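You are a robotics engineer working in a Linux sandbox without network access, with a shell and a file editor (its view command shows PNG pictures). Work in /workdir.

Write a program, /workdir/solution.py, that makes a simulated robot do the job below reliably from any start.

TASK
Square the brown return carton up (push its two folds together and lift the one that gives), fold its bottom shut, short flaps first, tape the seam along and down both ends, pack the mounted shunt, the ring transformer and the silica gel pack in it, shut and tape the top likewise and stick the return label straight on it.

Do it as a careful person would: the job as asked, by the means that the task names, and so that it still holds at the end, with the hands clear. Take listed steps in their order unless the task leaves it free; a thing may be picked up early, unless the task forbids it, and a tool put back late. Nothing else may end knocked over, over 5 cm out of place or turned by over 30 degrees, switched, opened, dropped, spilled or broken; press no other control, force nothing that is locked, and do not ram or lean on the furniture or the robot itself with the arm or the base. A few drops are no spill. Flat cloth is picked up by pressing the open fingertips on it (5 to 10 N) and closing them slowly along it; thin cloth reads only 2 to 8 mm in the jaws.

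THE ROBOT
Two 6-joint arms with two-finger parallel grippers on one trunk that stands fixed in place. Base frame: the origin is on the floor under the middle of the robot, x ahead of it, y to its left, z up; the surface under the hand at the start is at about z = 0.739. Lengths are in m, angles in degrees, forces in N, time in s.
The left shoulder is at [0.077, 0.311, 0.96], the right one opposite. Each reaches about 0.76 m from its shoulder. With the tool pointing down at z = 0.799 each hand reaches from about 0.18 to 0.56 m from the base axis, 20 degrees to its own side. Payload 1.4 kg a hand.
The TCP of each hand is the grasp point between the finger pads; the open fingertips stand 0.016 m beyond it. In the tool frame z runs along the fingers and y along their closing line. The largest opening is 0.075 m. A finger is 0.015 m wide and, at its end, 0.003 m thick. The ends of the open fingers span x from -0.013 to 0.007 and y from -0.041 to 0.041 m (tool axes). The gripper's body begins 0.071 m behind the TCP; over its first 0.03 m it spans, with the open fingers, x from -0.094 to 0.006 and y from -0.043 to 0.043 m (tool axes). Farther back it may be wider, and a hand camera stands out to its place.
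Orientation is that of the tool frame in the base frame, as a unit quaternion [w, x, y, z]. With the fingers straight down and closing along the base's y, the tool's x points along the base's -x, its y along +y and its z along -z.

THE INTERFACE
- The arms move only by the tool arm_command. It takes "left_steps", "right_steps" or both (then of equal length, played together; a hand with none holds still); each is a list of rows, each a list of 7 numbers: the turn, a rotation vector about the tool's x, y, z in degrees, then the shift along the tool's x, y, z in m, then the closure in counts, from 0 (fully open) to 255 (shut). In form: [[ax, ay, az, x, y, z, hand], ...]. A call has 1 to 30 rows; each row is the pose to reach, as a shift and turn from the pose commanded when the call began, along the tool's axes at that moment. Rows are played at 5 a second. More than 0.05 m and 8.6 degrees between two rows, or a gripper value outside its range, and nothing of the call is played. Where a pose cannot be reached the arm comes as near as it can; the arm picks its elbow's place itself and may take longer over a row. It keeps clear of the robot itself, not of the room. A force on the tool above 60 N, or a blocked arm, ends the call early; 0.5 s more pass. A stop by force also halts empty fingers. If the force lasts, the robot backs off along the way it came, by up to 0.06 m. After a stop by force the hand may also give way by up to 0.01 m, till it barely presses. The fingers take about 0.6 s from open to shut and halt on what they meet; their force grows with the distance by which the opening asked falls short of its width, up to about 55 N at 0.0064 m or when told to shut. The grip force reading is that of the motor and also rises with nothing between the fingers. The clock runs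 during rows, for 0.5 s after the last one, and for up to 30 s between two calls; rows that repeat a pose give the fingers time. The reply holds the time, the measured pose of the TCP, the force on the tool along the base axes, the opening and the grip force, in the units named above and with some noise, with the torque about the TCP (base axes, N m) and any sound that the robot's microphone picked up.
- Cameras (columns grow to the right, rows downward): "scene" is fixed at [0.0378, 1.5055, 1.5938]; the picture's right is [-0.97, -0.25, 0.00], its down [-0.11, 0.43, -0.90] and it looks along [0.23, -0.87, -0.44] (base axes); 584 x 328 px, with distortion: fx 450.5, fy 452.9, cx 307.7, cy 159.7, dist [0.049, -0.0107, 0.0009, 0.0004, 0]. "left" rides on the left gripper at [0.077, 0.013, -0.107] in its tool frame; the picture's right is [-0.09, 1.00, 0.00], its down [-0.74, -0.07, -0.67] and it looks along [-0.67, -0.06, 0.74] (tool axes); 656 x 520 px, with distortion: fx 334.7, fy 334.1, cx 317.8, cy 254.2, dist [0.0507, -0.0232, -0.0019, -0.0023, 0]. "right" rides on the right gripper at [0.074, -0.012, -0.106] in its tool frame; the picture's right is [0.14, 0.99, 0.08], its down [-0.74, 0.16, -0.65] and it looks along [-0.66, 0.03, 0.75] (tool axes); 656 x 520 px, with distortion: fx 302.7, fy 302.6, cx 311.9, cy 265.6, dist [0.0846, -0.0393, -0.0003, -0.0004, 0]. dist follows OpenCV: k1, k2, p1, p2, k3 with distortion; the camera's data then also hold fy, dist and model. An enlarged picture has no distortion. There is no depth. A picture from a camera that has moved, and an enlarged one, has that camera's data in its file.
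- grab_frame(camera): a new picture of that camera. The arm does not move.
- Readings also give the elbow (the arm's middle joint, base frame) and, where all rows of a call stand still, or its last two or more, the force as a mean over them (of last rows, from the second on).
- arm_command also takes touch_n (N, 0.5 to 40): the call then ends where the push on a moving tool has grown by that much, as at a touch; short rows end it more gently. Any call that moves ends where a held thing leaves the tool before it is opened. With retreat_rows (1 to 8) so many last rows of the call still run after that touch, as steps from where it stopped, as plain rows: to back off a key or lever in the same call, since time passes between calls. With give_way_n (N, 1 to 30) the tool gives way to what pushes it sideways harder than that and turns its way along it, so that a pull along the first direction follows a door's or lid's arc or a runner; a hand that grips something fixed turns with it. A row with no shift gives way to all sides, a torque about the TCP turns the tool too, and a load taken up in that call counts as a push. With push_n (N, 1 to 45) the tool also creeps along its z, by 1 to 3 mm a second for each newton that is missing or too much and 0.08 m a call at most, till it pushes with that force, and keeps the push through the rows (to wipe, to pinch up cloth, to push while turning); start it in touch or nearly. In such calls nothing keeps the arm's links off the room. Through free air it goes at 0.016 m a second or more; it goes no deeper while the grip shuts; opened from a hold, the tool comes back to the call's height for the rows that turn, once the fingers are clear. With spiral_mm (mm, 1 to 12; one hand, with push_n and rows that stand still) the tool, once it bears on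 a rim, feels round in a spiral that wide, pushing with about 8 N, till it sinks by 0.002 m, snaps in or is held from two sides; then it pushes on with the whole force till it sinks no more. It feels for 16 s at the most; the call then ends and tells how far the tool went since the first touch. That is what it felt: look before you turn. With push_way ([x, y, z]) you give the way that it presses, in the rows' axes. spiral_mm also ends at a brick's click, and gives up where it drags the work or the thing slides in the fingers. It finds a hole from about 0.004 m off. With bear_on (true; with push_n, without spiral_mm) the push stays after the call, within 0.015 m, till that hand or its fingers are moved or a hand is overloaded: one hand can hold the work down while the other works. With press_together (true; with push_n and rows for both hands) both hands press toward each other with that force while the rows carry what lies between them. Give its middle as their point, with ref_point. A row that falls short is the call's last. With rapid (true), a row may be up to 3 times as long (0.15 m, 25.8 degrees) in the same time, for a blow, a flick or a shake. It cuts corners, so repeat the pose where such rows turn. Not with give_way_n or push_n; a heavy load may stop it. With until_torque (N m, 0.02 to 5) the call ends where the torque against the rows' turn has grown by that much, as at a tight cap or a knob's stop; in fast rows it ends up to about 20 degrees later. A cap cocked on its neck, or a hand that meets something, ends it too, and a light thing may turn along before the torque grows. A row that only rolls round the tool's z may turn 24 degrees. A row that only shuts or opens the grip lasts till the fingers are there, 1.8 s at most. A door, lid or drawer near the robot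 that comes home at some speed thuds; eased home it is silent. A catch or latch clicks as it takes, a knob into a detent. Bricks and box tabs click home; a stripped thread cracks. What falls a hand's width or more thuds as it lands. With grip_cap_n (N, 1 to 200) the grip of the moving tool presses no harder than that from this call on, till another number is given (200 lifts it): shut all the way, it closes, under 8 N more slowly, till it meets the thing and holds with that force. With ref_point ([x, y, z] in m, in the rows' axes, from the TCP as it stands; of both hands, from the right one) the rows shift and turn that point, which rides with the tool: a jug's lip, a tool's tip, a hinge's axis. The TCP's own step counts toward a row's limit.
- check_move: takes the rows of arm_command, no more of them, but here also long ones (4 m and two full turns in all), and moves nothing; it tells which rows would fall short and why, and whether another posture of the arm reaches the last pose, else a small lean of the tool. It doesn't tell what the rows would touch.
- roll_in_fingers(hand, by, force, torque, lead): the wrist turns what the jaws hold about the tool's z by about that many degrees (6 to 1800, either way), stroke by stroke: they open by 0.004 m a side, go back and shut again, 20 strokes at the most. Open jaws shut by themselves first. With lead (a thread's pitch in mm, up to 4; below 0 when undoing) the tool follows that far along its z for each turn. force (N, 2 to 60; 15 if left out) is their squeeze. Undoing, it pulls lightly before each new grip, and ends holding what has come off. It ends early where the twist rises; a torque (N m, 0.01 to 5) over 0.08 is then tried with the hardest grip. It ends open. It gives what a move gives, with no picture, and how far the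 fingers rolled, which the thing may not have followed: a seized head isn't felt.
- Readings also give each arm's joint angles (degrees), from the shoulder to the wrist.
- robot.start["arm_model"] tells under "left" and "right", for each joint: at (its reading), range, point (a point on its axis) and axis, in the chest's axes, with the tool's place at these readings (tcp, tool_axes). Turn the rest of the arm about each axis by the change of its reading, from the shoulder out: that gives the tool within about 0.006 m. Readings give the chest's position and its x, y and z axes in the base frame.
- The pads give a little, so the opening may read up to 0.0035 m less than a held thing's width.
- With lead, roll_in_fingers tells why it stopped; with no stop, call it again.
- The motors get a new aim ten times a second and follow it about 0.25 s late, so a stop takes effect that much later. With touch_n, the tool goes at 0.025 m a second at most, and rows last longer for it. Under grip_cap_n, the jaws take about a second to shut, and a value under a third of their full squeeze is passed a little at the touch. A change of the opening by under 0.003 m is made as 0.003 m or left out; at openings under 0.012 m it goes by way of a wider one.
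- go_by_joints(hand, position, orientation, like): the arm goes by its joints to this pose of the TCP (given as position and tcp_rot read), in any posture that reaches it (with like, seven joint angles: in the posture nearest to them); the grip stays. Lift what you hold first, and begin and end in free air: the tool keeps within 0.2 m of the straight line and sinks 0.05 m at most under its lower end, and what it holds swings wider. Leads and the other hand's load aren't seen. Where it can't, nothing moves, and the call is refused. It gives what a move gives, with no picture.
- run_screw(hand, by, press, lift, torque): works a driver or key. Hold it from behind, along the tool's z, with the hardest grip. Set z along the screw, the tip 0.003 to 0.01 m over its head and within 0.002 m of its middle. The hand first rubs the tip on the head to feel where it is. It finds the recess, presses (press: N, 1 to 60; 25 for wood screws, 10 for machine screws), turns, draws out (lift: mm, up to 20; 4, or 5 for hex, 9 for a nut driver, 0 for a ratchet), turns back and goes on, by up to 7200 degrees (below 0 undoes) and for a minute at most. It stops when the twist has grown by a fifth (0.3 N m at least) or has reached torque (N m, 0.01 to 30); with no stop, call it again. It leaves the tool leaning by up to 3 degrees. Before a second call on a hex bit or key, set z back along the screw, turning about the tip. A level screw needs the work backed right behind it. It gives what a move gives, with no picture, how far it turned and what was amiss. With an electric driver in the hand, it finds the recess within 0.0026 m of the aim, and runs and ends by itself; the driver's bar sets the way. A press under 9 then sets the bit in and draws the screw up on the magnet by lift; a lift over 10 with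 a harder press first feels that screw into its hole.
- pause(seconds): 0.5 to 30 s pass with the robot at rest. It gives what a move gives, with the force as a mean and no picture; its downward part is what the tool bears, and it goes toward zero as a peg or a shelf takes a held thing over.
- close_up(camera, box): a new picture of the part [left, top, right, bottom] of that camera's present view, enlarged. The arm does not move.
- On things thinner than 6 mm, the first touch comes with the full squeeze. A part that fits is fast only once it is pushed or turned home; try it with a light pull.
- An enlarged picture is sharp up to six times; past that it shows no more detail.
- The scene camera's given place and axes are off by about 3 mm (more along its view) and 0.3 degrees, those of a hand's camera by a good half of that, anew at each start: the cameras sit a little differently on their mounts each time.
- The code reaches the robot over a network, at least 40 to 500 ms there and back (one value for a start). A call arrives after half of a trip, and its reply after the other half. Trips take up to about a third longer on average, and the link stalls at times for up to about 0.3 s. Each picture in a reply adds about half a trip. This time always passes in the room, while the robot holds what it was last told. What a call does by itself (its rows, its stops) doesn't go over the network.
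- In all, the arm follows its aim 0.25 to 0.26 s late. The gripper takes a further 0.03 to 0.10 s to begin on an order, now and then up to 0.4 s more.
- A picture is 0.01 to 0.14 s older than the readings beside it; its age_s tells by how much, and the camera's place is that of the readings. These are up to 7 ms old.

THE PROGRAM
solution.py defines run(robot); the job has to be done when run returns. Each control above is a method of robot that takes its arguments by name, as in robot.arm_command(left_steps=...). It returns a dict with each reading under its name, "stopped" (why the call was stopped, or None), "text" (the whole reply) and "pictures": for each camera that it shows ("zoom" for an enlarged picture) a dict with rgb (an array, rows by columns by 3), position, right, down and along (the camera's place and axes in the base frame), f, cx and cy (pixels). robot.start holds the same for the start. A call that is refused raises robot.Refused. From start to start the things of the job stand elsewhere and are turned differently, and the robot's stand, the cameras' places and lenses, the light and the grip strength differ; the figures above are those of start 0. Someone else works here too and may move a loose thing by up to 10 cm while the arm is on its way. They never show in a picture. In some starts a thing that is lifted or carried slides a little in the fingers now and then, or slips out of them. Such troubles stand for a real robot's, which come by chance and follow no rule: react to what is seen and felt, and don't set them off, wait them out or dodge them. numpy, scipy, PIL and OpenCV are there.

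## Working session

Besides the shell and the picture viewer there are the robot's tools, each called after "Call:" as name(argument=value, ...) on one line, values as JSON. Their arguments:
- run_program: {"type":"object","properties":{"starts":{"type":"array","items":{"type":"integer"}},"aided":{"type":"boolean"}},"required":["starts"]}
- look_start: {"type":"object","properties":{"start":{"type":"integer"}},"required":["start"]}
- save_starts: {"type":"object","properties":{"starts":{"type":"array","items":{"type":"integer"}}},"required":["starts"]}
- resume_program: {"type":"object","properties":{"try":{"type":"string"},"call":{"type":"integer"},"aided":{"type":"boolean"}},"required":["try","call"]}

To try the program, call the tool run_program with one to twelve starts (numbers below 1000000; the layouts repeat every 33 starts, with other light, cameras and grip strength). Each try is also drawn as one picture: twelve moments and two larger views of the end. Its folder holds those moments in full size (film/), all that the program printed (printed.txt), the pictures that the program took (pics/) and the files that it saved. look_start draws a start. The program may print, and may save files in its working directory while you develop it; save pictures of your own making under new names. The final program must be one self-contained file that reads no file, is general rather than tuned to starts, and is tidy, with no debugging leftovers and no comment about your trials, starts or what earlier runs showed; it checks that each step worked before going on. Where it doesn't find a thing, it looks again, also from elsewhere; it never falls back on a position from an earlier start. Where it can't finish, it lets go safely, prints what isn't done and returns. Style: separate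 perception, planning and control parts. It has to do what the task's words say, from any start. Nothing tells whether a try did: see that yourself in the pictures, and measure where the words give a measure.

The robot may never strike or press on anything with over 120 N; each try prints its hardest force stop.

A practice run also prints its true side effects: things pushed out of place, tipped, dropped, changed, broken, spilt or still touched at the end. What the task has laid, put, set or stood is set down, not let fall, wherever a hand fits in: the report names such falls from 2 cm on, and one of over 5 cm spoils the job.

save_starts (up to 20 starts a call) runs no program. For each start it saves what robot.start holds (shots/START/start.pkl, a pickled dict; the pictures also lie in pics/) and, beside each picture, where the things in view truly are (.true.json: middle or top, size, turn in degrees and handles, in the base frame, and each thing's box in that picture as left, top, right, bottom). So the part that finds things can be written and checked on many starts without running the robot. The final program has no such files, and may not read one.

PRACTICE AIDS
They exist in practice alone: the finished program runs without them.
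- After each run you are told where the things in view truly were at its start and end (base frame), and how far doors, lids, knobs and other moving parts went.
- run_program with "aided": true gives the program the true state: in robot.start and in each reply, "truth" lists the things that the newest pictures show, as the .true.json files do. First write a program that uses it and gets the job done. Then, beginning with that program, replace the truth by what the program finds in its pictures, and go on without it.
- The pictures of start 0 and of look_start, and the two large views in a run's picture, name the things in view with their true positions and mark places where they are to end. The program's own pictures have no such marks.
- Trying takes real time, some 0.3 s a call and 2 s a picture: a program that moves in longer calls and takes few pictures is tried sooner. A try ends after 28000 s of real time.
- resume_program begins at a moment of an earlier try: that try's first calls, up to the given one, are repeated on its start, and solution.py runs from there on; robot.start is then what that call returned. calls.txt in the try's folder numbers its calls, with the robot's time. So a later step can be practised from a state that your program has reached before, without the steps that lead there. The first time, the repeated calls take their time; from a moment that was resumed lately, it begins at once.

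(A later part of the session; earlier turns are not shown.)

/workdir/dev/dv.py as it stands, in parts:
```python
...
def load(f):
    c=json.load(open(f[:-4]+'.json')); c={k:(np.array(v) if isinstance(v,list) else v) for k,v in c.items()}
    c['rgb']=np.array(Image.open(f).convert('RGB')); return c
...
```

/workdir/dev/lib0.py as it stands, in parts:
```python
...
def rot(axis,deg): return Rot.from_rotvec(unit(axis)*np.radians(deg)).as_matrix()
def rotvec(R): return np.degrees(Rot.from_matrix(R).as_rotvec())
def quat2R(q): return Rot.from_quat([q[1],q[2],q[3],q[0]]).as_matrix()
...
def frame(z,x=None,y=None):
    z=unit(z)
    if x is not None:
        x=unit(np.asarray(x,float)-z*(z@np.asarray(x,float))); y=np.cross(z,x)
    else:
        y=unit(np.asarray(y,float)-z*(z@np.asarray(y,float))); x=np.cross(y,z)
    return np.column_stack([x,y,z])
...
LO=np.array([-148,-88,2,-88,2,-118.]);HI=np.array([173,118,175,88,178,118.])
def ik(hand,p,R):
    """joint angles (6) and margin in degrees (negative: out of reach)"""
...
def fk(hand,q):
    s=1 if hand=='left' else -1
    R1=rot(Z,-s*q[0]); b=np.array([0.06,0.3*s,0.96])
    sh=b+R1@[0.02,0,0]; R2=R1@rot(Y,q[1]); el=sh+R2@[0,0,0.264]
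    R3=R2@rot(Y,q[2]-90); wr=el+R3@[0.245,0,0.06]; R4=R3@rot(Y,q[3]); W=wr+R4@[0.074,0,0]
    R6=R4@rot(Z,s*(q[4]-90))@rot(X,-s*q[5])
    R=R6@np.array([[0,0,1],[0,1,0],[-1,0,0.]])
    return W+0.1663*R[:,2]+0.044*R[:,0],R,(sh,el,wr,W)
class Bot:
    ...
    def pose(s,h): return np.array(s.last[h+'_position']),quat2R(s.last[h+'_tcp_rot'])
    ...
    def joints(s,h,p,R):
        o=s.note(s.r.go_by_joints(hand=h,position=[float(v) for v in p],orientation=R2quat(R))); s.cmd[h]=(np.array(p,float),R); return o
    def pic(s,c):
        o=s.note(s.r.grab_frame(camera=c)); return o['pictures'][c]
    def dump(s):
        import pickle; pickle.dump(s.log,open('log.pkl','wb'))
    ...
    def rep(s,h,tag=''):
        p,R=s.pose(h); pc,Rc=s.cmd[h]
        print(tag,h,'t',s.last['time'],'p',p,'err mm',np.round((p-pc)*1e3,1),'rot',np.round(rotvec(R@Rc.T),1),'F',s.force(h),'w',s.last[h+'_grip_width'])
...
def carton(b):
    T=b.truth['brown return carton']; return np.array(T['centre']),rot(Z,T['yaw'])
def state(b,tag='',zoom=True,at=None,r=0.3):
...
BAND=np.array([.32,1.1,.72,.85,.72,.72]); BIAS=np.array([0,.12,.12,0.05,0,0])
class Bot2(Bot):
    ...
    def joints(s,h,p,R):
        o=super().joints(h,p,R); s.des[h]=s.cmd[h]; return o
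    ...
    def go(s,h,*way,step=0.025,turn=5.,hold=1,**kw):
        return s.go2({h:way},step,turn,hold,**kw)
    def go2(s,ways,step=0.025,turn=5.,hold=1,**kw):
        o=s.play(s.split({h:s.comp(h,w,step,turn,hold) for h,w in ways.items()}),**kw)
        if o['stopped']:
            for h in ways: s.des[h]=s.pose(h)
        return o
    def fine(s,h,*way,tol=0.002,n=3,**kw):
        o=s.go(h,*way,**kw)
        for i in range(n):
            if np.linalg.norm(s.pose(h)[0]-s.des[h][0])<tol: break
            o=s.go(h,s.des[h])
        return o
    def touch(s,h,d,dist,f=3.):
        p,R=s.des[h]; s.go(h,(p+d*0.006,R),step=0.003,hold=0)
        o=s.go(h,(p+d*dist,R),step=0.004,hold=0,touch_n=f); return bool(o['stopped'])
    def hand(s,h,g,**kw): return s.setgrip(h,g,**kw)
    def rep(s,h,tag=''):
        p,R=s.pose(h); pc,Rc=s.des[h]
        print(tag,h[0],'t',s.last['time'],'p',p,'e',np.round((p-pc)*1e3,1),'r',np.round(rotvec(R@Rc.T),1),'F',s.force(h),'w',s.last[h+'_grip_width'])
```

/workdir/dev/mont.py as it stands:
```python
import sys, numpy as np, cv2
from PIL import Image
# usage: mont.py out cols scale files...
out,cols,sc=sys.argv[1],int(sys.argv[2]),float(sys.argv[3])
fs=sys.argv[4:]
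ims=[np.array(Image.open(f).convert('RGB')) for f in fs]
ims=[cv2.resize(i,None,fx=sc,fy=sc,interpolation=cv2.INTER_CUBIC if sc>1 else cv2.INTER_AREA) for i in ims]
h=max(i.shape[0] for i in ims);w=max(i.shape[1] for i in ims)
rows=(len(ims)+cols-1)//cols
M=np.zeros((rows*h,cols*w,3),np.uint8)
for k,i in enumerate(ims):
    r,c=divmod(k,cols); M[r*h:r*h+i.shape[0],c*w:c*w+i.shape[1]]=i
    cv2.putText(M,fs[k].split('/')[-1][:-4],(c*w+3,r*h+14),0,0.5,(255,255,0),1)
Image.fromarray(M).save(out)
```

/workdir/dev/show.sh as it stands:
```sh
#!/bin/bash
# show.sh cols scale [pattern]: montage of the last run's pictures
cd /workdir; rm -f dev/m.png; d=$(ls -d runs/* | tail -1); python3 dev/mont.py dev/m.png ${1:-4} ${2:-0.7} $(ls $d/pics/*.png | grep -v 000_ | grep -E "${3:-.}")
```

View /workdir/dev/m.png

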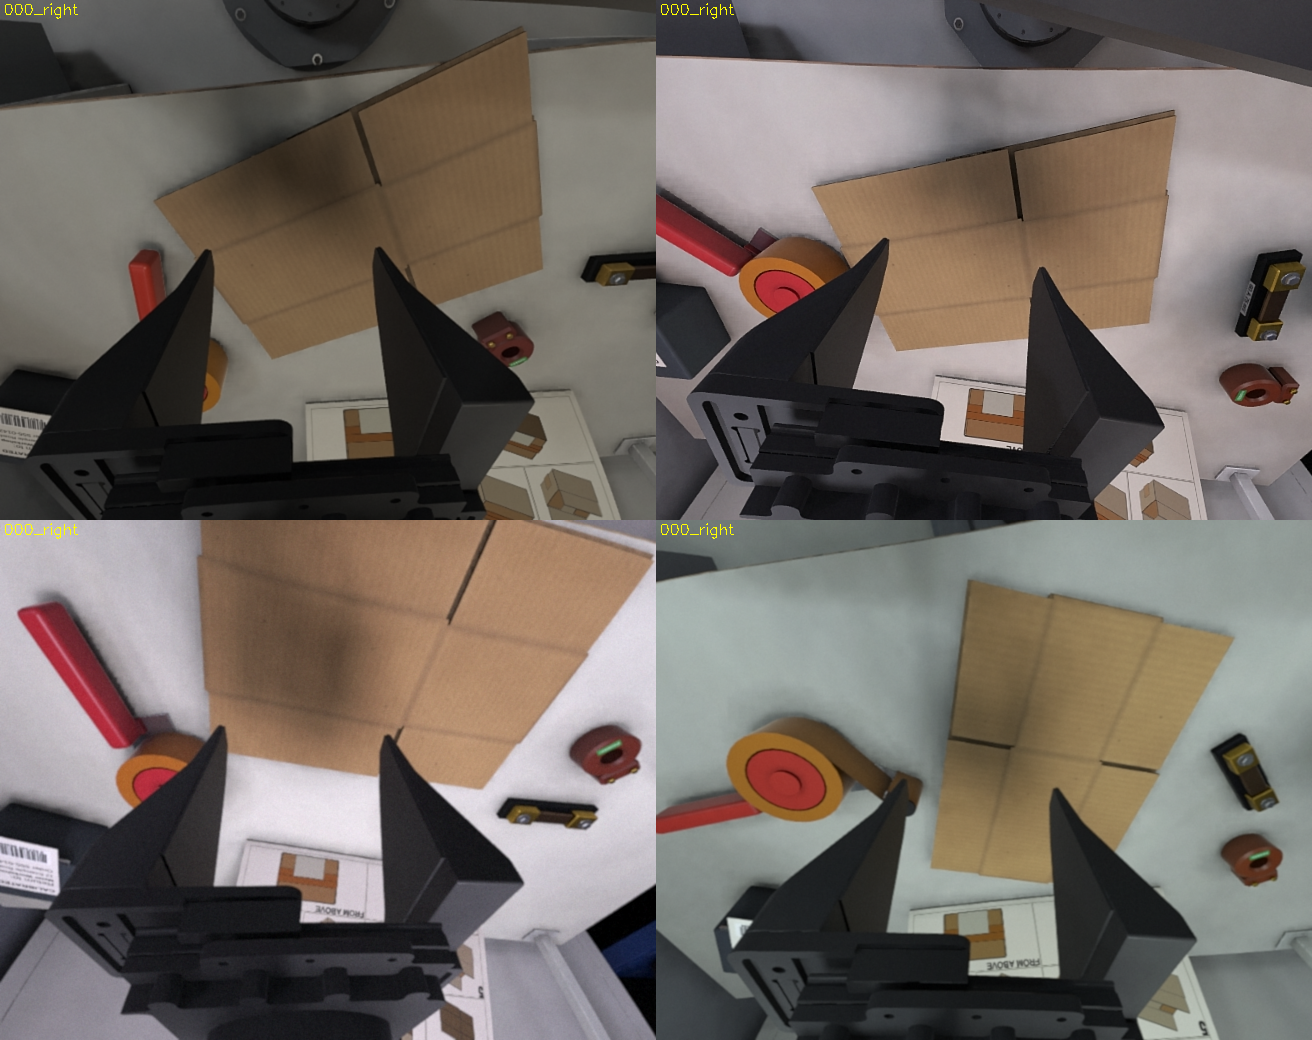

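```bash
cd /workdir; cat >> dev/lib0.py <<'E'
STIFF=np.array([80,80,80,10,10,10.])
def jac(h,q):
    p0=fk(h,q)[0]; return np.column_stack([(fk(h,q+0.01*e)[0]-p0)/np.radians(0.01) for e in np.eye(6)])
class Bot3(Bot2):
    def __init__(s,robot):
        super().__init__(robot); s.load={h:np.zeros(3) for h in s.cmd}; s.ff={h:np.zeros(6) for h in s.cmd}
    def comp(s,h,way,step,turn,hold):
        c=s.cmd[h]; F0=s.load[h]; out=[]
        qa=ik(h,*s.des[h])[0] if s.contact.get(h) else ik(h,*s.pose(h))[0]
        off=np.clip(ik(h,*c)[0]-s.ff[h]-qa+BIAS,-BAND,BAND); g0=s.grip[h]
        for w in way:
            s.cmd[h]=s.des[h]; path=s.path(h,[w[:3]],step,turn); s.grip[h]=path[-1][2]
            F1=np.asarray(w[3],float) if len(w)>3 else F0
            n=int(np.ceil(np.linalg.norm(F1-F0)/1.5))
            if n>len(path):
                p0,R0=s.des[h]; p1,R1,g=path[-1]; rv=np.radians(rotvec(R0.T@R1))
                path=[(p0+(p1-p0)*k/n,R0@Rot.from_rotvec(rv*k/n).as_matrix(),g) for k in range(1,n+1)]
            for k,(p,R,g) in enumerate(path):
                q,m=ik(h,p,R); F=F0+(F1-F0)*(k+1)/len(path)
                if m<0: print('UNREACHABLE',h,q,m,p)
                ff=np.degrees(jac(h,q).T@F/STIFF)
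                e=q-qa; mv=np.abs(e)>0.15
                off=np.where(mv,BAND*np.sign(e),off*0.7); qa=np.where(mv,q,qa)
                pp,RR,_=fk(h,np.clip(qa+off+ff-BIAS,LO+.3,HI-.3)); out.append((pp,RR,g))
            s.des[h]=path[-1][:2]; F0=F1
        s.cmd[h]=c; s.grip[h]=g0; s.load[h]=F0; s.ff[h]=ff
        return out+out[-1:]*hold
E
cat > dev/e1.py <<'E'
def run(robot):
    b=Bot3(robot); o,C=carton(b); o[2]-=0.002; ex,ey=C[:,0],C[:,1]
    def tool(d,el): return rot(ex,15)@frame(d*np.cos(np.radians(el))-Z*np.sin(np.radians(el)),x=-ey)
    def tcp(tip,R,w=0):   # lower finger tip -> tcp
        s=-np.sign(R[2,1]); return tip-R@[-0.002,w*s,0.016]
    RL=tool(ex,90); RR=tool(-ex,60)
    o=o-ey*0.07; tl=o-ex*0.13; tr=o+ex*0.28
    b.joints('left',tcp(tl+Z*0.1,RL),RL); b.joints('right',tcp(tr+Z*0.1,RR),RR); b.hand('left',255); b.hand('right',255)
    for h,t,R in (('left',tl,RL),('right',tr,RR)):
        b.go(h,(tcp(t+Z*0.025,R),R)); b.rep(h)
        b.touch(h,-Z,0.045); b.rep(h,'touch')
        print('tip',b.pose(h)[0]-tcp(t,b.pose(h)[1]))
        b.fine(h,(b.pose(h)[0]+Z*0.001,b.pose(h)[1]),tol=0.001); b.rep(h,'up')
    pl,RL=b.des['left']; pr,RR=b.des['right']
    pl=pl+ex*0.02; pr=pr-ex*0.024
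    b.go2({'left':[(pl,RL)],'right':[(pr,RR)]},step=0.004); b.rep('left');b.rep('right')
    b.contact={'left':1,'right':1}
    state(b,'in'); b.pic('right'); b.pic('left')
    for f in (6,12,18):
        b.go2({'left':[(pl,RL,None,ex*f)],'right':[(pr,RR,None,-ex*f)]}); b.rep('left');b.rep('right'); state(b,f)
    for dz in (0.01,0.03):
        b.go('right',(pr+Z*dz,RR),step=0.003); b.rep('left');b.rep('right'); state(b,dz)
    b.pic('right'); b.pic('left')
    b.dump()
E
cat dev/lib0.py dev/e1.py > solution.py
```

```text
(no output)
```

Call:
run_program(starts=[9], aided=true)

```text
start 9: the program ran to its end; ended at 37 s after 31 calls; force stops 0; side effects: none; picture: runs/014_start9/film.png
truly, at the start (base frame, m): brown return carton middle [0.489, 0.125, 0.747], turned -80.0 degrees; mounted shunt middle [0.491, 0.417, 0.76], turned -88.0 degrees; brown return carton inside top [0.441, 0.117, 0.824], turned -80.0 degrees; ring transformer middle [0.707, 0.185, 0.764], turned -98.0 degrees; silica gel pack middle [0.705, 0.329, 0.761], turned 49.0 degrees; return label middle [0.583, -0.429, 0.821], turned -127.0 degrees; brown return carton back bottom flap middle [0.423, -0.038, 0.757], turned to 0.0 degrees (shut 90.0, open 0.0); brown return carton left bottom flap middle [0.395, 0.145, 0.754], turned to 0.0 degrees (shut 90.0, open 0.0); brown return carton front bottom flap middle [0.397, 0.109, 0.747], turned to 0.0 degrees (shut 90.0, open 0.0); brown return carton back wall middle [0.515, -0.022, 0.757], turned to 178.0 degrees (shut 90.0, open 0.0); brown return carton left wall middle [0.483, 0.16, 0.754], turned to 2.0 degrees (shut 90.0, open 0.0); brown return carton left top flap middle [0.572, 0.175, 0.754],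 turned to 0.0 degrees (shut 90.0, open 0.0); brown return carton back top flap middle [0.608, -0.006, 0.757], turned to 0.0 degrees (shut 90.0, open 0.0); brown return carton front top flap middle [0.582, 0.142, 0.747], turned to 0.0 degrees (shut 90.0, open 0.0); red tape gun middle [0.594, -0.266, 0.775], turned -14.0 degrees
truly, at the end (base frame, m): brown return carton middle [0.531, 0.064, 0.747], turned -72.0 degrees; mounted shunt middle [0.491, 0.417, 0.76], turned -88.0 degrees; brown return carton inside top [0.484, 0.049, 0.824], turned -72.0 degrees; ring transformer middle [0.707, 0.185, 0.764], turned -98.0 degrees; silica gel pack middle [0.705, 0.329, 0.761], turned 49.0 degrees; return label middle [0.583, -0.429, 0.821], turned -127.0 degrees; brown return carton left bottom flap middle [0.435, 0.07, 0.754], turned to 0.2 degrees (shut 90.0, open 0.0); brown return carton back bottom flap middle [0.488, -0.107, 0.757], turned to -0.2 degrees (shut 90.0, open 0.0); brown return carton right bottom flap middle [0.502, -0.14, 0.75], turned to -0.0 degrees (shut 90.0, open 0.0); brown return carton front bottom flap middle [0.442, 0.035, 0.747], turned to 0.0 degrees (shut 90.0, open 0.0); brown return carton left wall middle [0.52, 0.097, 0.754], turned to 2.0 degrees (shut 90.0, open 0.0); brown return carton back wall middle [0.577, -0.079, 0.757], turned to 178.0 degrees (shut 90.0, open 0.0); brown return carton left top flap middle [0.606, 0.125, 0.754], turned to 0.0 degrees (shut 90.0, open 0.0); brown return carton front top flap middle [0.62, 0.093, 0.747], turned to 0.0 degrees (shut 90.0, open 0.0); brown return carton back top flap middle [0.667, -0.05, 0.757], turned to 0.0 degrees (shut 90.0, open 0.0); red tape gun middle [0.594, -0.266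, 0.775], turned -14.0 degrees
truly, parts that move: brown return carton back bottom flap turns from 90 (shut) to 0 (open) degrees: 0 at the start, -0.2 to 0 on the way, -0.2 at the end; brown return carton left bottom flap turns from 90 (shut) to 0 (open) degrees: 0 at the start, 0 to 0.2 on the way, 0.2 at the end; brown return carton front bottom flap turns from 90 (shut) to 0 (open) degrees: 0 at the start, 0 to 0 on the way, 0 at the end; brown return carton back wall turns from 90 (shut) to 0 (open) degrees: 178 at the start, 178 to 178 on the way, 178 at the end; brown return carton left wall turns from 90 (shut) to 0 (open) degrees: 2 at the start, 2 to 2 on the way, 2 at the end; brown return carton left top flap turns from 90 (shut) to 0 (open) degrees: 0 at the start, 0 to 0 on the way, 0 at the end; brown return carton back top flap turns from 90 (shut) to 0 (open) degrees: 0 at the start, 0 to 0 on the way, 0 at the end; brown return carton front top flap turns from 90 (shut) to 0 (open) degrees: 0 at the start, 0 to 0 on the way, 0 at the end
2  0.  -0.6] r [-0.1 -0.  -0. ] F [ 2.4  0.6 -2. ] w 0.0
 r t 13.1 p [ 0.466  -0.1747  0.7852] e [ 1.4 -3.   2.3] r [-0.6  0.1 -0.6] F [0.3 0.3 1.7] w 0.0
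STOPPED stopped in row 7 (right hand): the force on the tool changed by as muc
touch r t 16.6 p [ 0.469  -0.1751  0.7654] e [0. 0. 0.] r [0. 0. 0.] F [-0.4 -0.9  2.2] w 0.0
tip [ 0.0046 -0.0035  0.0075]
up r t 21.5 p [ 0.4691 -0.1763  0.7657] e [ 0.1 -1.2 -0.7] r [-0.1 -0.1 -0.3] F [5.4 0.1 1.4] w 0.0
 l t 23.6 p [0.3906 0.2334 0.7616] e [-3.3 13.5 -1.1] r [3.1 0.8 0.5] F [-5.2  5.3  6.4] w 0.0
 r t 23.6 p [ 0.472  -0.1567  0.7665] e [ 7.2 -5.2  0.1] r [-0.7 -1.3 -1.2] F [ 3.6 -0.3 -0.6] w 0.0
STATE in [0.489, 0.125, 0.747] -80.0 0 {'Bb': 0.0, 'Bt': 0.0, 'bw': 178.0, 'Fb': 0.0, 'Ft': 0.0, 'Lb': 0.0, 'Lt': 0.0, 'lw': 2.0}
 l t 26.5 p [0.3915 0.2321 0.7621] e [-2.4 12.2 -0.6] r [2.9 0.7 0.5] F [-2.6  7.8  6.2] w 0.0
 r t 26.5 p [ 0.4649 -0.1383  0.7707] e [ 0.1 13.2  4.3] r [ 2.4 -0.4  0.7] F [ 0.2 -0.8 -0.9] w 0.0
STATE 6 [0.492, 0.134, 0.747] -82.0 0 {'Bb': 0.0, 'Bt': 0.0, 'bw': 178.0, 'Fb': 0.0, 'Ft': 0.0, 'Lb': 0.0, 'Lt': 0.0, 'lw': 2.0, 'Rb': -0.0}
 l t 28.7 p [0.3923 0.2305 0.7623] e [-1.6 10.6 -0.4] r [2.5 0.4 0.4] F [-1.9 12.   5.6] w 0.0
 r t 28.7 p [ 0.4616 -0.1307  0.7734] e [-3.2 20.8  7. ] r [4.1 0.2 1.3] F [ 1.7 -5.  -0.8] w 0.0
STATE 12 [0.495, 0.141, 0.747] -81.0 0 {'Bb': 0.0, 'Bt': 0.0, 'bw': 178.0, 'Fb': 0.0, 'Ft': 0.0, 'Lb': 0.0, 'Lt': 0.0, 'lw': 2.0, 'Rb': -0.0}
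 l t 30.8 p [0.3928 0.2287 0.7624] e [-1.1  8.8 -0.3] r [2.3 0.3 0.3] F [-5.2 17.2  5. ] w 0.0
 r t 30.8 p [ 0.4608 -0.1291  0.7739] e [-4.  22.4  7.5] r [4.3 0.4 1.4] F [  0.  -10.4  -1.4] w 0.0
STATE 18 [0.495, 0.141, 0.747] -81.0 0 {'Bb': 0.0, 'Bt': 0.0, 'bw': 178.0, 'Fb': 0.0, 'Ft': 0.0, 'Lb': 0.0, 'Lt': 0.0, 'lw': 2.0, 'Rb': -0.0}
 l t 32.9 p [0.4235 0.1403 0.7807] e [ 29.6 -79.6  18. ] r [-16.5  -6.8  -5.3] F [-1.2  0.5  0. ] w 0.0
 r t 32.9 p [ 0.4374 -0.0873  0.7966] e [-27.4  64.2  20.2] r [11.8  4.1  5.6] F [ 0.1  1.2 -2.8] w 0.0
STATE 0.01 [0.531, 0.064, 0.747] -72.0 0 {'Bb': -0.2, 'Bt': 0.0, 'bw': 178.0, 'Fb': 0.0, 'Ft': 0.0, 'Lb': 0.2, 'Lt': 0.0, 'lw': 2.0, 'Rb': -0.0}
 l t 35.7 p [0.4239 0.135  0.7828] e [ 30.  -84.9  20.1] r [-18.3  -6.8  -5.4] F [-0.6 -0.3 -0.1] w 0.0
 r t 35.7 p [ 0.4356 -0.086   0.8182] e [-29.2  65.5  21.8] r [12.5  4.5  5.4] F [ 0.2  0.4 -2.7] w 0.0
STATE 0.03 [0.531, 0.064, 0.747] -72.0 0 {'Bb': -0.2, 'Bt': 0.0, 'bw': 178.0, 'Fb': 0.0, 'Ft': 0.0, 'Lb': 0.2, 'Lt': 0.0, 'lw': 2.0, 'Rb': -0.0}
```

```bash
cd /workdir; head -12 runs/014_start9/printed.txt; dev/show.sh 3 0.75
```

```text
 l t 6.9 p [0.3884 0.2399 0.7841] e [-3.1  0.1 -0.8] r [0.  0.4 0.1] F [-0.2  0.3  2.3] w 0.0
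STOPPED stopped in row 7 (left hand): the force on the tool changed by as much
touch l t 10.4 p [0.3904 0.2396 0.7617] e [0. 0. 0.] r [0. 0. 0.] F [ 0.6 -0.5  3. ] w 0.0
tip [-0.0012 -0.0002  0.0017]
up l t 11.5 p [0.3906 0.2396 0.7621] e [ 0.2  0.  -0.6] r [-0.1 -0.  -0. ] F [ 2.4  0.6 -2. ] w 0.0
 r t 13.1 p [ 0.466  -0.1747  0.7852] e [ 1.4 -3.   2.3] r [-0.6  0.1 -0.6] F [0.3 0.3 1.7] w 0.0
STOPPED stopped in row 7 (right hand): the force on the tool changed by as muc
touch r t 16.6 p [ 0.469  -0.1751  0.7654] e [0. 0. 0.] r [0. 0. 0.] F [-0.4 -0.9  2.2] w 0.0
tip [ 0.0046 -0.0035  0.0075]
up r t 21.5 p [ 0.4691 -0.1763  0.7657] e [ 0.1 -1.2 -0.7] r [-0.1 -0.1 -0.3] F [5.4 0.1 1.4] w 0.0
 l t 23.6 p [0.3906 0.2334 0.7616] e [-3.3 13.5 -1.1] r [3.1 0.8 0.5] F [-5.2  5.3  6.4] w 0.0
 r t 23.6 p [ 0.472  -0.1567  0.7665] e [ 7.2 -5.2  0.1] r [-0.7 -1.3 -1.2] F [ 3.6 -0.3 -0.6] w 0.0
```

View /workdir/dev/m.png

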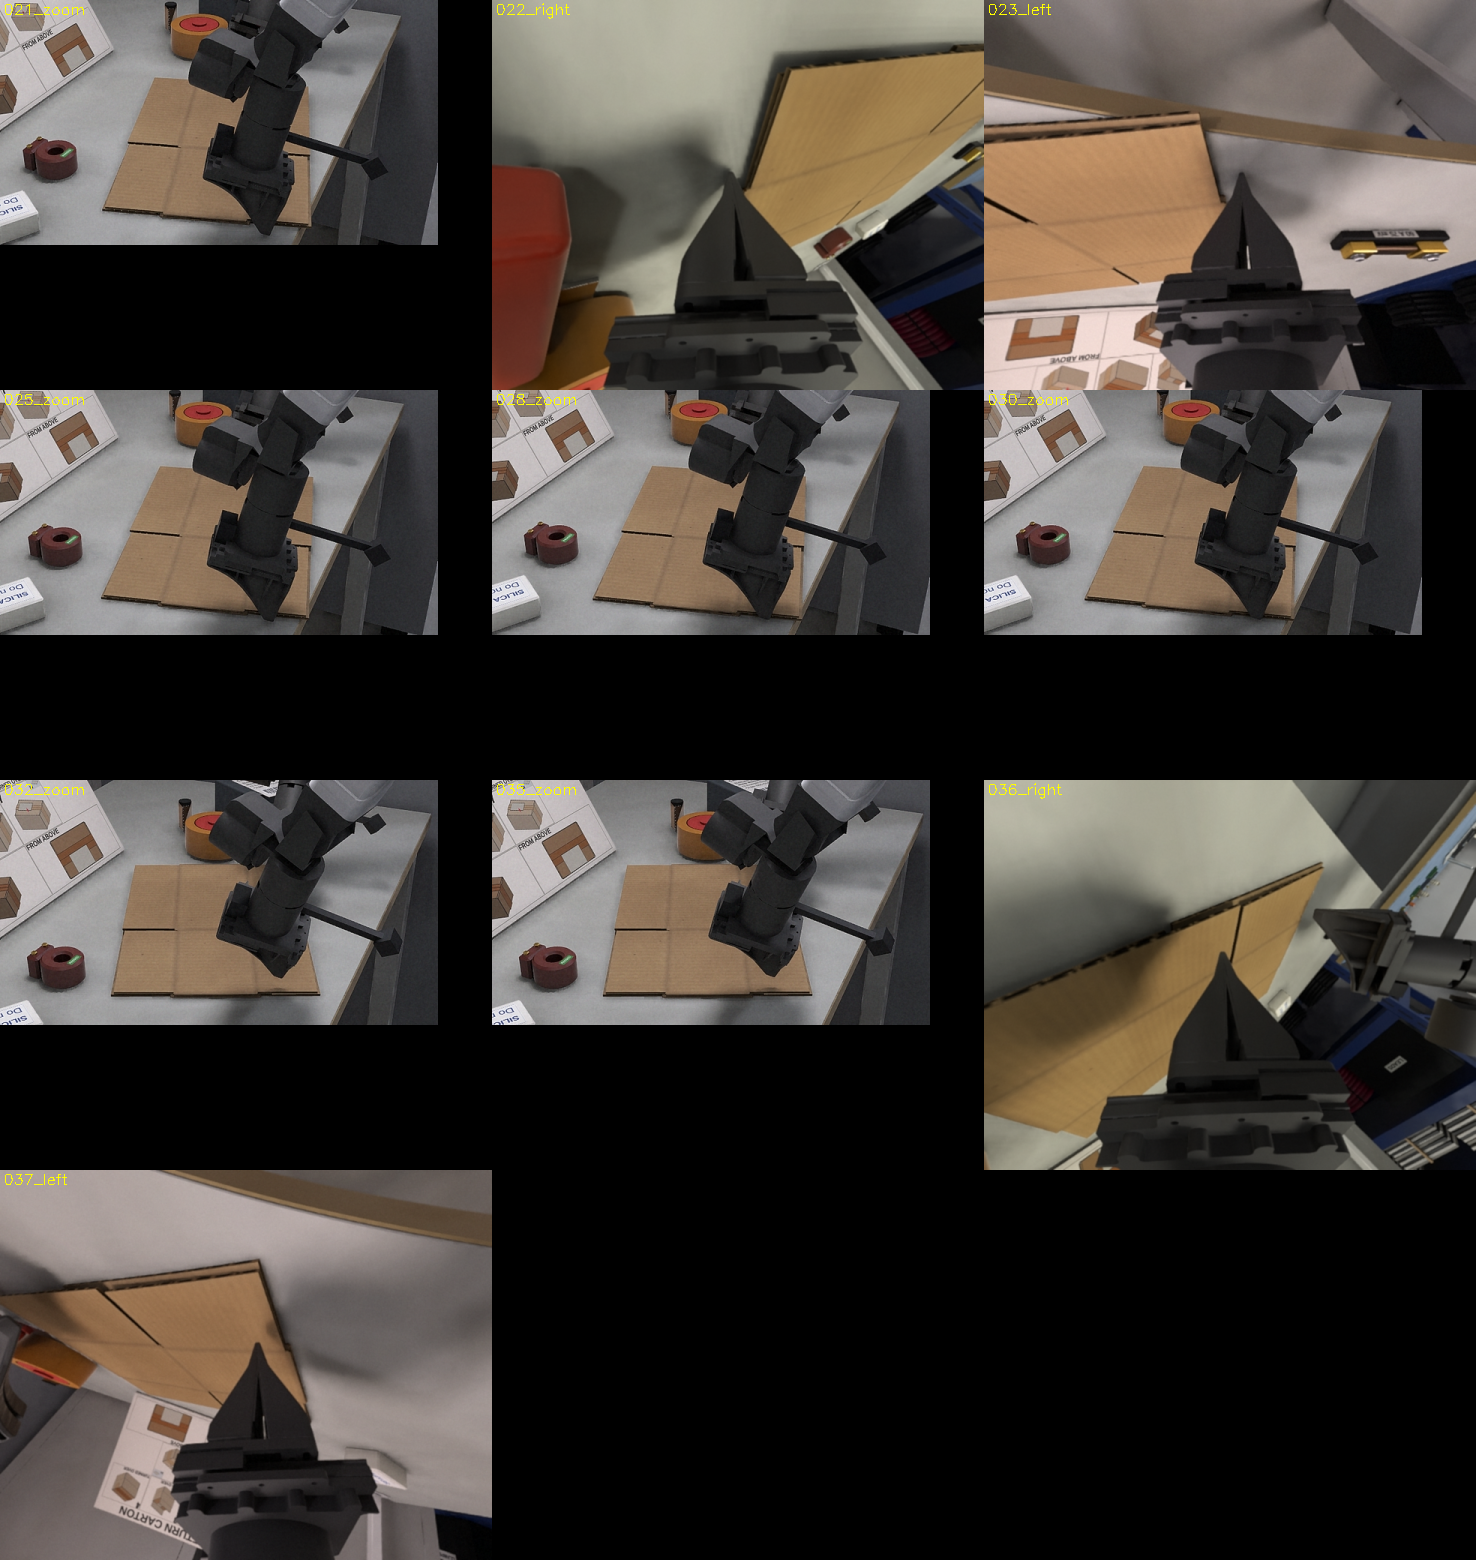

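```bash
cd /workdir; cat > dev/e1.py <<'E'
def run(robot):
    b=Bot3(robot); o,C=carton(b); o[2]-=0.002; ex,ey=C[:,0],C[:,1]
    def tool(d,el): return rot(ex,10)@frame(d*np.cos(np.radians(el))-Z*np.sin(np.radians(el)),x=-ey)
    def tcp(tip,R,w=0):   # lower finger tip -> tcp
        s=-np.sign(R[2,1]); return tip-R@[-0.002,w*s,0.016]
    RL=tool(ex,75); RR=tool(-ex,62)
    o=o-ey*0.072; tl=o-ex*0.122; tr=o+ex*0.278
    b.joints('left',tcp(tl+Z*0.08,RL),RL); b.joints('right',tcp(tr+Z*0.08,RR,.039),RR); b.hand('left',255)
    for h,t,R,w in (('left',tl,RL,0),('right',tr,RR,.039)):
        b.go(h,(tcp(t+Z*0.025,R,w),R)); b.rep(h)
        b.touch(h,-Z,0.045); b.rep(h,'touch')
        print('tip',b.pose(h)[0]-tcp(t,b.pose(h)[1],w))
    b.fine(h,(b.pose(h)[0]+Z*0.003,b.pose(h)[1]),tol=0.001); b.rep(h,'up')
    pl,RL=b.des['left']; pr,RR=b.des['right']
    b.contact={'left':1}
    b.go('left',(pl,RL,None,-Z*12))
    pr=pr-ex*0.032
    b.go2({'right':[(pr,RR)]},step=0.004); b.rep('left');b.rep('right')
    b.contact={'left':1,'right':1}
    state(b,'in'); b.pic('right'); b.pic('left')
    b.go('right',(pr+Z*0.012,RR,None,-ex*3),step=0.003); b.rep('right'); state(b,'lift')
    for f in (7,11,15,19):
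        b.go2({'left':[(pl,RL,None,ex*f*.7-Z*12)],'right':[(pr+Z*0.012,RR,None,-ex*f)]}); b.rep('left');b.rep('right'); state(b,f)
    b.pic('right'); b.pic('left')
    b.dump()
E
cat dev/lib0.py dev/e1.py > solution.py
```

```text
(no output)
```

Call:
run_program(starts=[9], aided=true)

```text
start 9: the program ran to its end; ended at 36 s after 30 calls; force stops 0; side effects: none; picture: runs/015_start9/film.png
truly, at the start (base frame, m): brown return carton middle [0.489, 0.125, 0.747], turned -80.0 degrees; mounted shunt middle [0.491, 0.417, 0.76], turned -88.0 degrees; brown return carton inside top [0.441, 0.117, 0.824], turned -80.0 degrees; ring transformer middle [0.707, 0.185, 0.764], turned -98.0 degrees; silica gel pack middle [0.705, 0.329, 0.761], turned 49.0 degrees; return label middle [0.583, -0.429, 0.821], turned -127.0 degrees; brown return carton back bottom flap middle [0.423, -0.038, 0.757], turned to 0.0 degrees (shut 90.0, open 0.0); brown return carton left bottom flap middle [0.395, 0.145, 0.754], turned to 0.0 degrees (shut 90.0, open 0.0); brown return carton front bottom flap middle [0.397, 0.109, 0.747], turned to 0.0 degrees (shut 90.0, open 0.0); brown return carton back wall middle [0.515, -0.022, 0.757], turned to 178.0 degrees (shut 90.0, open 0.0); brown return carton left wall middle [0.483, 0.16, 0.754], turned to 2.0 degrees (shut 90.0, open 0.0); brown return carton left top flap middle [0.572, 0.175, 0.754], turned to 0.0 degrees (shut 90.0, open 0.0); brown return carton back top flap middle [0.608, -0.006, 0.757], turned to 0.0 degrees (shut 90.0, open 0.0); brown return carton front top flap middle [0.582, 0.142, 0.747], turned to 0.0 degrees (shut 90.0, open 0.0); red tape gun middle [0.594, -0.266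, 0.775], turned -14.0 degrees
truly, at the end (base frame, m): brown return carton middle [0.491, 0.13, 0.747], turned -81.0 degrees; mounted shunt middle [0.491, 0.417, 0.76], turned -88.0 degrees; brown return carton inside top [0.442, 0.122, 0.824], turned -81.0 degrees; ring transformer middle [0.707, 0.185, 0.764], turned -98.0 degrees; silica gel pack middle [0.705, 0.329, 0.761], turned 49.0 degrees; return label middle [0.583, -0.429, 0.821], turned -127.0 degrees; brown return carton back bottom flap middle [0.422, -0.033, 0.757], turned to 0.0 degrees (shut 90.0, open 0.0); brown return carton left bottom flap middle [0.397, 0.151, 0.754], turned to 0.0 degrees (shut 90.0, open 0.0); brown return carton back wall middle [0.514, -0.018, 0.757], turned to 178.0 degrees (shut 90.0, open 0.0); brown return carton left wall middle [0.486, 0.165, 0.754], turned to 2.0 degrees (shut 90.0, open 0.0); brown return carton front bottom flap middle [0.398, 0.115, 0.747], turned to 0.0 degrees (shut 90.0, open 0.0); brown return carton left top flap middle [0.575, 0.179, 0.754], turned to 0.0 degrees (shut 90.0, open 0.0); brown return carton back top flap middle [0.607, -0.004, 0.757], turned to 0.0 degrees (shut 90.0, open 0.0); brown return carton front top flap middle [0.584, 0.145, 0.747], turned to 0.0 degrees (shut 90.0, open 0.0); red tape gun middle [0.594, -0.266, 0.775], turned -14.0 degrees; label feeder middle [0.603, -0.445, 0.783], turned -127.0 degrees
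truly, parts that move: brown return carton back bottom flap turns from 90 (shut) to 0 (open) degrees: 0 at the start, 0 to 0 on the way, 0 at the end; brown return carton left bottom flap turns from 90 (shut) to 0 (open) degrees: 0 at the start, 0 to 0 on the way, 0 at the end; brown return carton front bottom flap turns from 90 (shut) to 0 (open) degrees: 0 at the start, 0 to 0 on the way, 0 at the end; brown return carton back wall turns from 90 (shut) to 0 (open) degrees: 178 at the start, 178 to 178 on the way, 178 at the end; brown return carton left wall turns from 90 (shut) to 0 (open) degrees: 2 at the start, 2 to 2 on the way, 2 at the end; brown return carton left top flap turns from 90 (shut) to 0 (open) degrees: 0 at the start, 0 to 0 on the way, 0 at the end; brown return carton back top flap turns from 90 (shut) to 0 (open) degrees: 0 at the start, 0 to 0 on the way, 0 at the end; brown return carton front top flap turns from 90 (shut) to 0 (open) degrees: 0 at the start, 0 to 0 on the way, 0 at the end
[0. 0. 0.] r [0. 0. 0.] F [-0.1  0.4  3.9] w 0.0
tip [-0.0001 -0.0006 -0.0003]
 r t 10.3 p [ 0.4552 -0.1401  0.8024] e [ 1.  -4.   0.8] r [-0.9 -0.1 -0.9] F [-0.7  0.4  2. ] w 0.0749
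STOPPED stopped in row 7 (right hand): the force on the tool changed by as muc
touch r t 13.8 p [ 0.4562 -0.1401  0.7807] e [0. 0. 0.] r [0. 0. 0.] F [ 0.6 -0.3  2. ] w 0.0749
tip [ 0.0017 -0.0047  0.0046]
up r t 18.4 p [ 0.4579 -0.1427  0.7815] e [ 1.7 -2.6 -2.2] r [-0.8 -0.2 -0.3] F [ 4.   0.7 -3.2] w 0.0749
 l t 23.5 p [0.3909 0.2361 0.7583] e [-0.6  0.8 -1.3] r [ 0.4  0.1 -0.1] F [-1.6  0.2 10.8] w 0.0
 r t 23.5 p [ 0.4538 -0.113   0.7809] e [ 3.2 -4.4 -2.8] r [-1.4 -0.2 -1.3] F [-0.5 -0.3 -1.4] w 0.0749
STATE in [0.489, 0.125, 0.747] -80.0 0 {'Bb': 0.0, 'Bt': 0.0, 'bw': 178.0, 'Fb': 0.0, 'Ft': 0.0, 'Lb': 0.0, 'Lt': 0.0, 'lw': 2.0}
 r t 26.3 p [ 0.4533 -0.1049  0.7942] e [ 2.7  3.7 -1.5] r [-0.3  0.  -0.7] F [ 0.4 -0.5 -3.4] w 0.0749
STATE lift [0.49, 0.129, 0.747] -81.0 0 {'Bb': 0.0, 'Bt': 0.0, 'bw': 178.0, 'Fb': 0.0, 'Ft': 0.0, 'Lb': 0.0, 'Lt': 0.0, 'lw': 2.0, 'Rb': -0.0, 'rw': 2.0}
 l t 28.4 p [0.391  0.2336 0.7588] e [-0.5 -1.7 -0.8] r [-0.1  0.2 -0.4] F [-3.9  4.  10.5] w 0.0
 r t 28.4 p [ 0.4453 -0.089   0.7993] e [-5.3 19.6  3.6] r [3.3 1.4 0.8] F [-0.4 -0.5 -1.8] w 0.0749
STATE 7 [0.491, 0.13, 0.747] -81.0 0 {'Bb': 0.0, 'Bt': 0.0, 'bw': 178.0, 'Fb': 0.0, 'Ft': 0.0, 'Lb': 0.0, 'Lt': 0.0, 'lw': 2.0, 'Rb': -0.0, 'rw': 2.0}
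 l t 30.4 p [0.3911 0.2327 0.7593] e [-0.4 -2.6 -0.3] r [-0.2  0.2 -0.4] F [-3.7  6.5 10.3] w 0.0
 r t 30.4 p [ 0.4398 -0.0711  0.8049] e [-10.8  37.5   9.2] r [6.8 2.1 1.9] F [-0.2  0.  -0.9] w 0.0749
STATE 11 [0.491, 0.13, 0.747] -81.0 0 {'Bb': 0.0, 'Bt': 0.0, 'bw': 178.0, 'Fb': 0.0, 'Ft': 0.0, 'Lb': 0.0, 'Lt': 0.0, 'lw': 2.0, 'Rb': -0.0, 'rw': 2.0}
 l t 32.5 p [0.3913 0.2321 0.759 ] e [-0.2 -3.2 -0.6] r [-0.3  0.2 -0.4] F [-4.   8.9 10.8] w 0.0
 r t 32.5 p [ 0.4325 -0.0558  0.8104] e [-18.1  52.8  14.7] r [9.6 3.1 3.4] F [ 0.  -1.  -1.3] w 0.0749
STATE 15 [0.491, 0.13, 0.747] -81.0 0 {'Bb': 0.0, 'Bt': 0.0, 'bw': 178.0, 'Fb': 0.0, 'Ft': 0.0, 'Lb': 0.0, 'Lt': 0.0, 'lw': 2.0, 'Rb': -0.0, 'rw': 2.0}
 l t 34.4 p [0.3917 0.2315 0.7595] e [ 0.2 -3.8 -0.1] r [-0.4 -0.1 -0.4] F [-2.9 12.1  9.9] w 0.0
 r t 34.4 p [ 0.426  -0.0415  0.8174] e [-24.6  67.1  21.7] r [12.9  4.3  4.6] F [-1.3 -1.2 -0.8] w 0.0749
STATE 19 [0.491, 0.13, 0.747] -81.0 0 {'Bb': 0.0, 'Bt': 0.0, 'bw': 178.0, 'Fb': 0.0, 'Ft': 0.0, 'Lb': 0.0, 'Lt': 0.0, 'lw': 2.0, 'Rb': -0.0, 'rw': 2.0}
```

```bash
cd /workdir; d=runs/015_start9/pics; ls $d | grep png; python3 dev/mont.py dev/m.png 2 1.2 $(ls $d/*.png | grep -v 000_ | head -3) $(ls $d/*_zoom.png | sed -n 2p)
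```

```text
000_left.png
000_right.png
000_scene.png
020_zoom.png
021_right.png
022_left.png
024_zoom.png
026_zoom.png
029_zoom.png
031_zoom.png
034_zoom.png
035_right.png
036_left.png
```

View /workdir/dev/m.png

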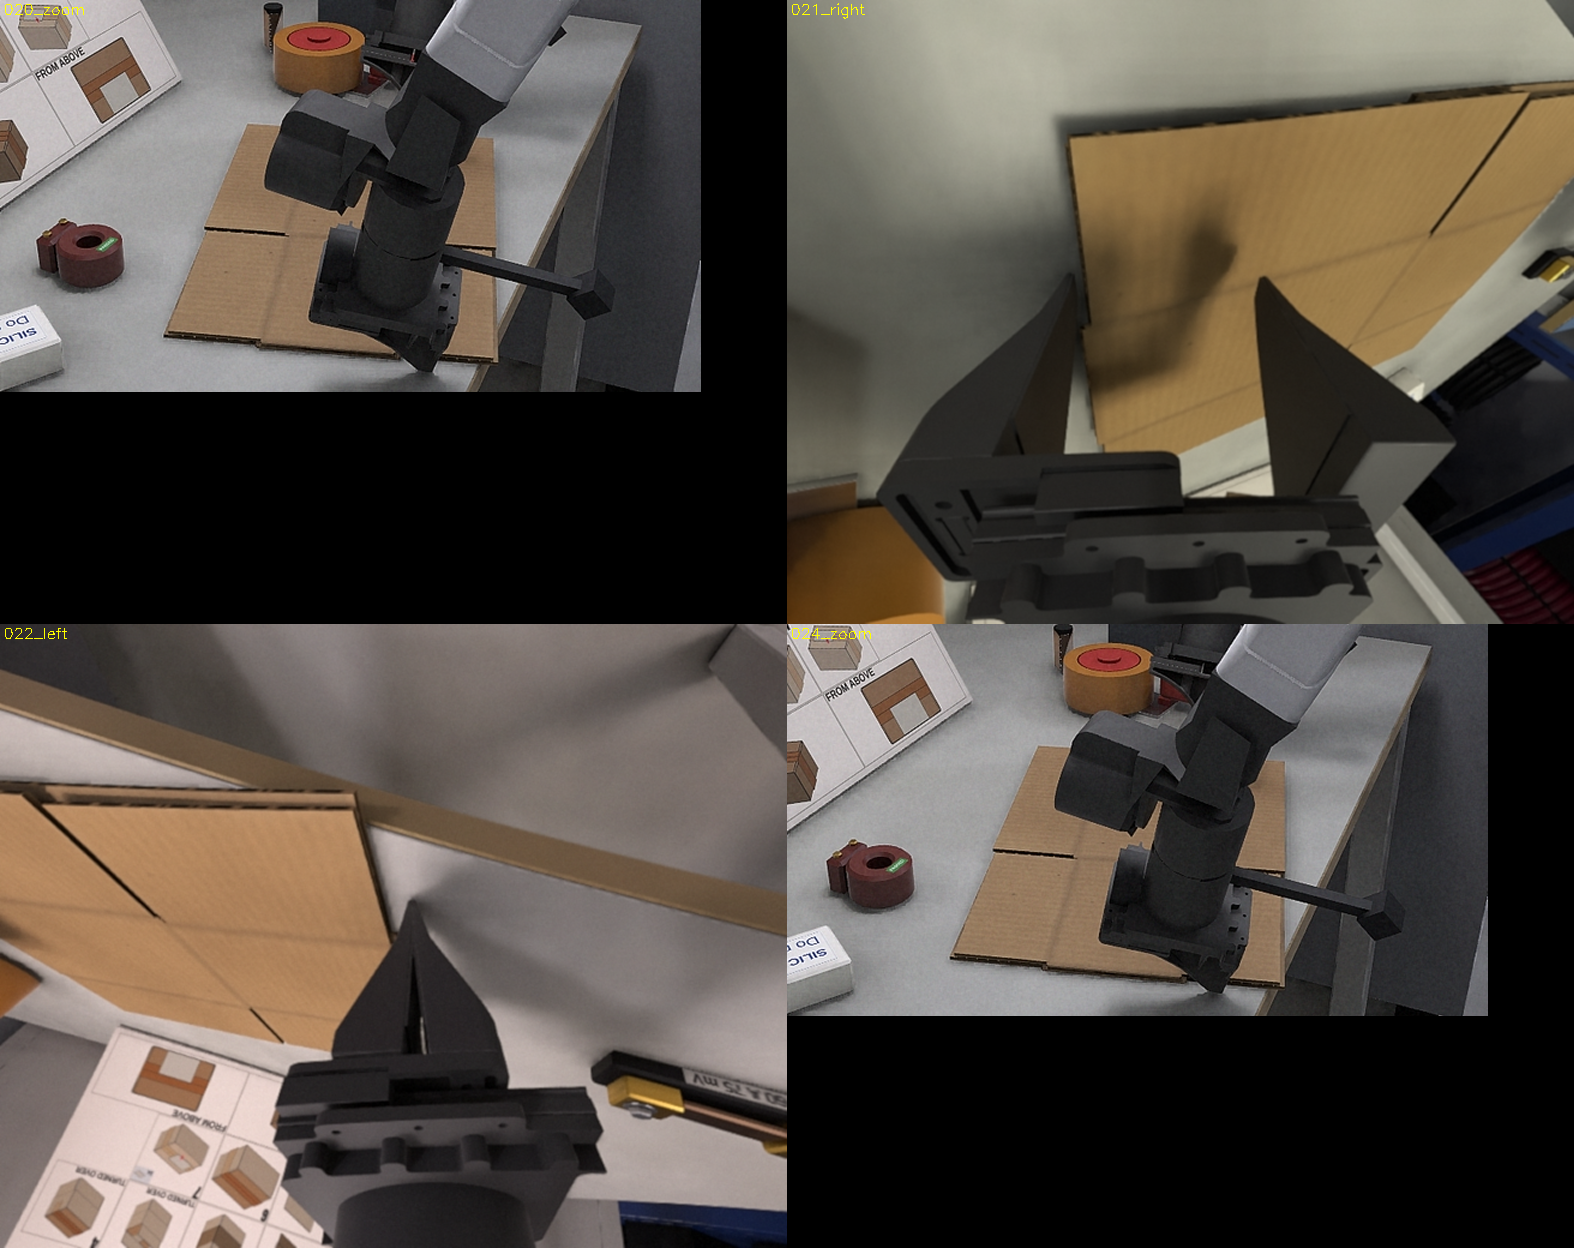

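```bash
cd /workdir
cat > dev/e2.py <<'E'
def run(robot):
    b=Bot3(robot); o,C=carton(b); mid=o+C@[0.075,0,0.01]
    rng=np.random.default_rng(int(abs(o[0]*1e4)))
    down=frame(-Z,x=-X)
    for h,s in (('right',-1),('left',1)):
        other='left' if h=='right' else 'right'
        b.joints(other,[0.15,-s*0.55,0.95],rot(Z,-s*60)@down)
        c=robot.start['pictures'][h]; p0=np.array(robot.start[h+'_position']); R0=quat2R(robot.start[h+'_tcp_rot'])
        Rm=R0.T@np.column_stack([c['right'],c['down'],c['along']]); tm=R0.T@(c['position']-p0)
        n=0
        while n<22:
            el=np.radians(rng.uniform(35,90)); az=rng.uniform(0,2*np.pi); d=rng.uniform(0.3,0.42)
            v=np.array([np.cos(el)*np.cos(az),np.cos(el)*np.sin(az),np.sin(el)])
            Rc=frame(-v,x=rng.normal(size=3))@rot(X,-14)
            R=Rc@Rm.T; p=mid+d*v-R@tm
            q,m=ik(h,p,R)
            if m<8 or p[2]<0.87 or p[0]>0.55 or p[0]<0.2 or (p+R@[-.09,0,-.07])[2]<0.86 or (p+R@[-.09,0,-.07])[0]>0.6: continue
            try: b.joints(h,p,R)
            except robot.Refused as e: print('refused',str(e)[:80]); continue
            b.pic(h); b.log.append({k:v for k,v in b.last.items() if k not in('pictures','truth')}); b.log[-1]['hand']=h; b.log[-1]['q']=q
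            n+=1
    b.dump()
E
cat dev/lib0.py dev/e2.py > solution.py
```

```text
(no output)
```

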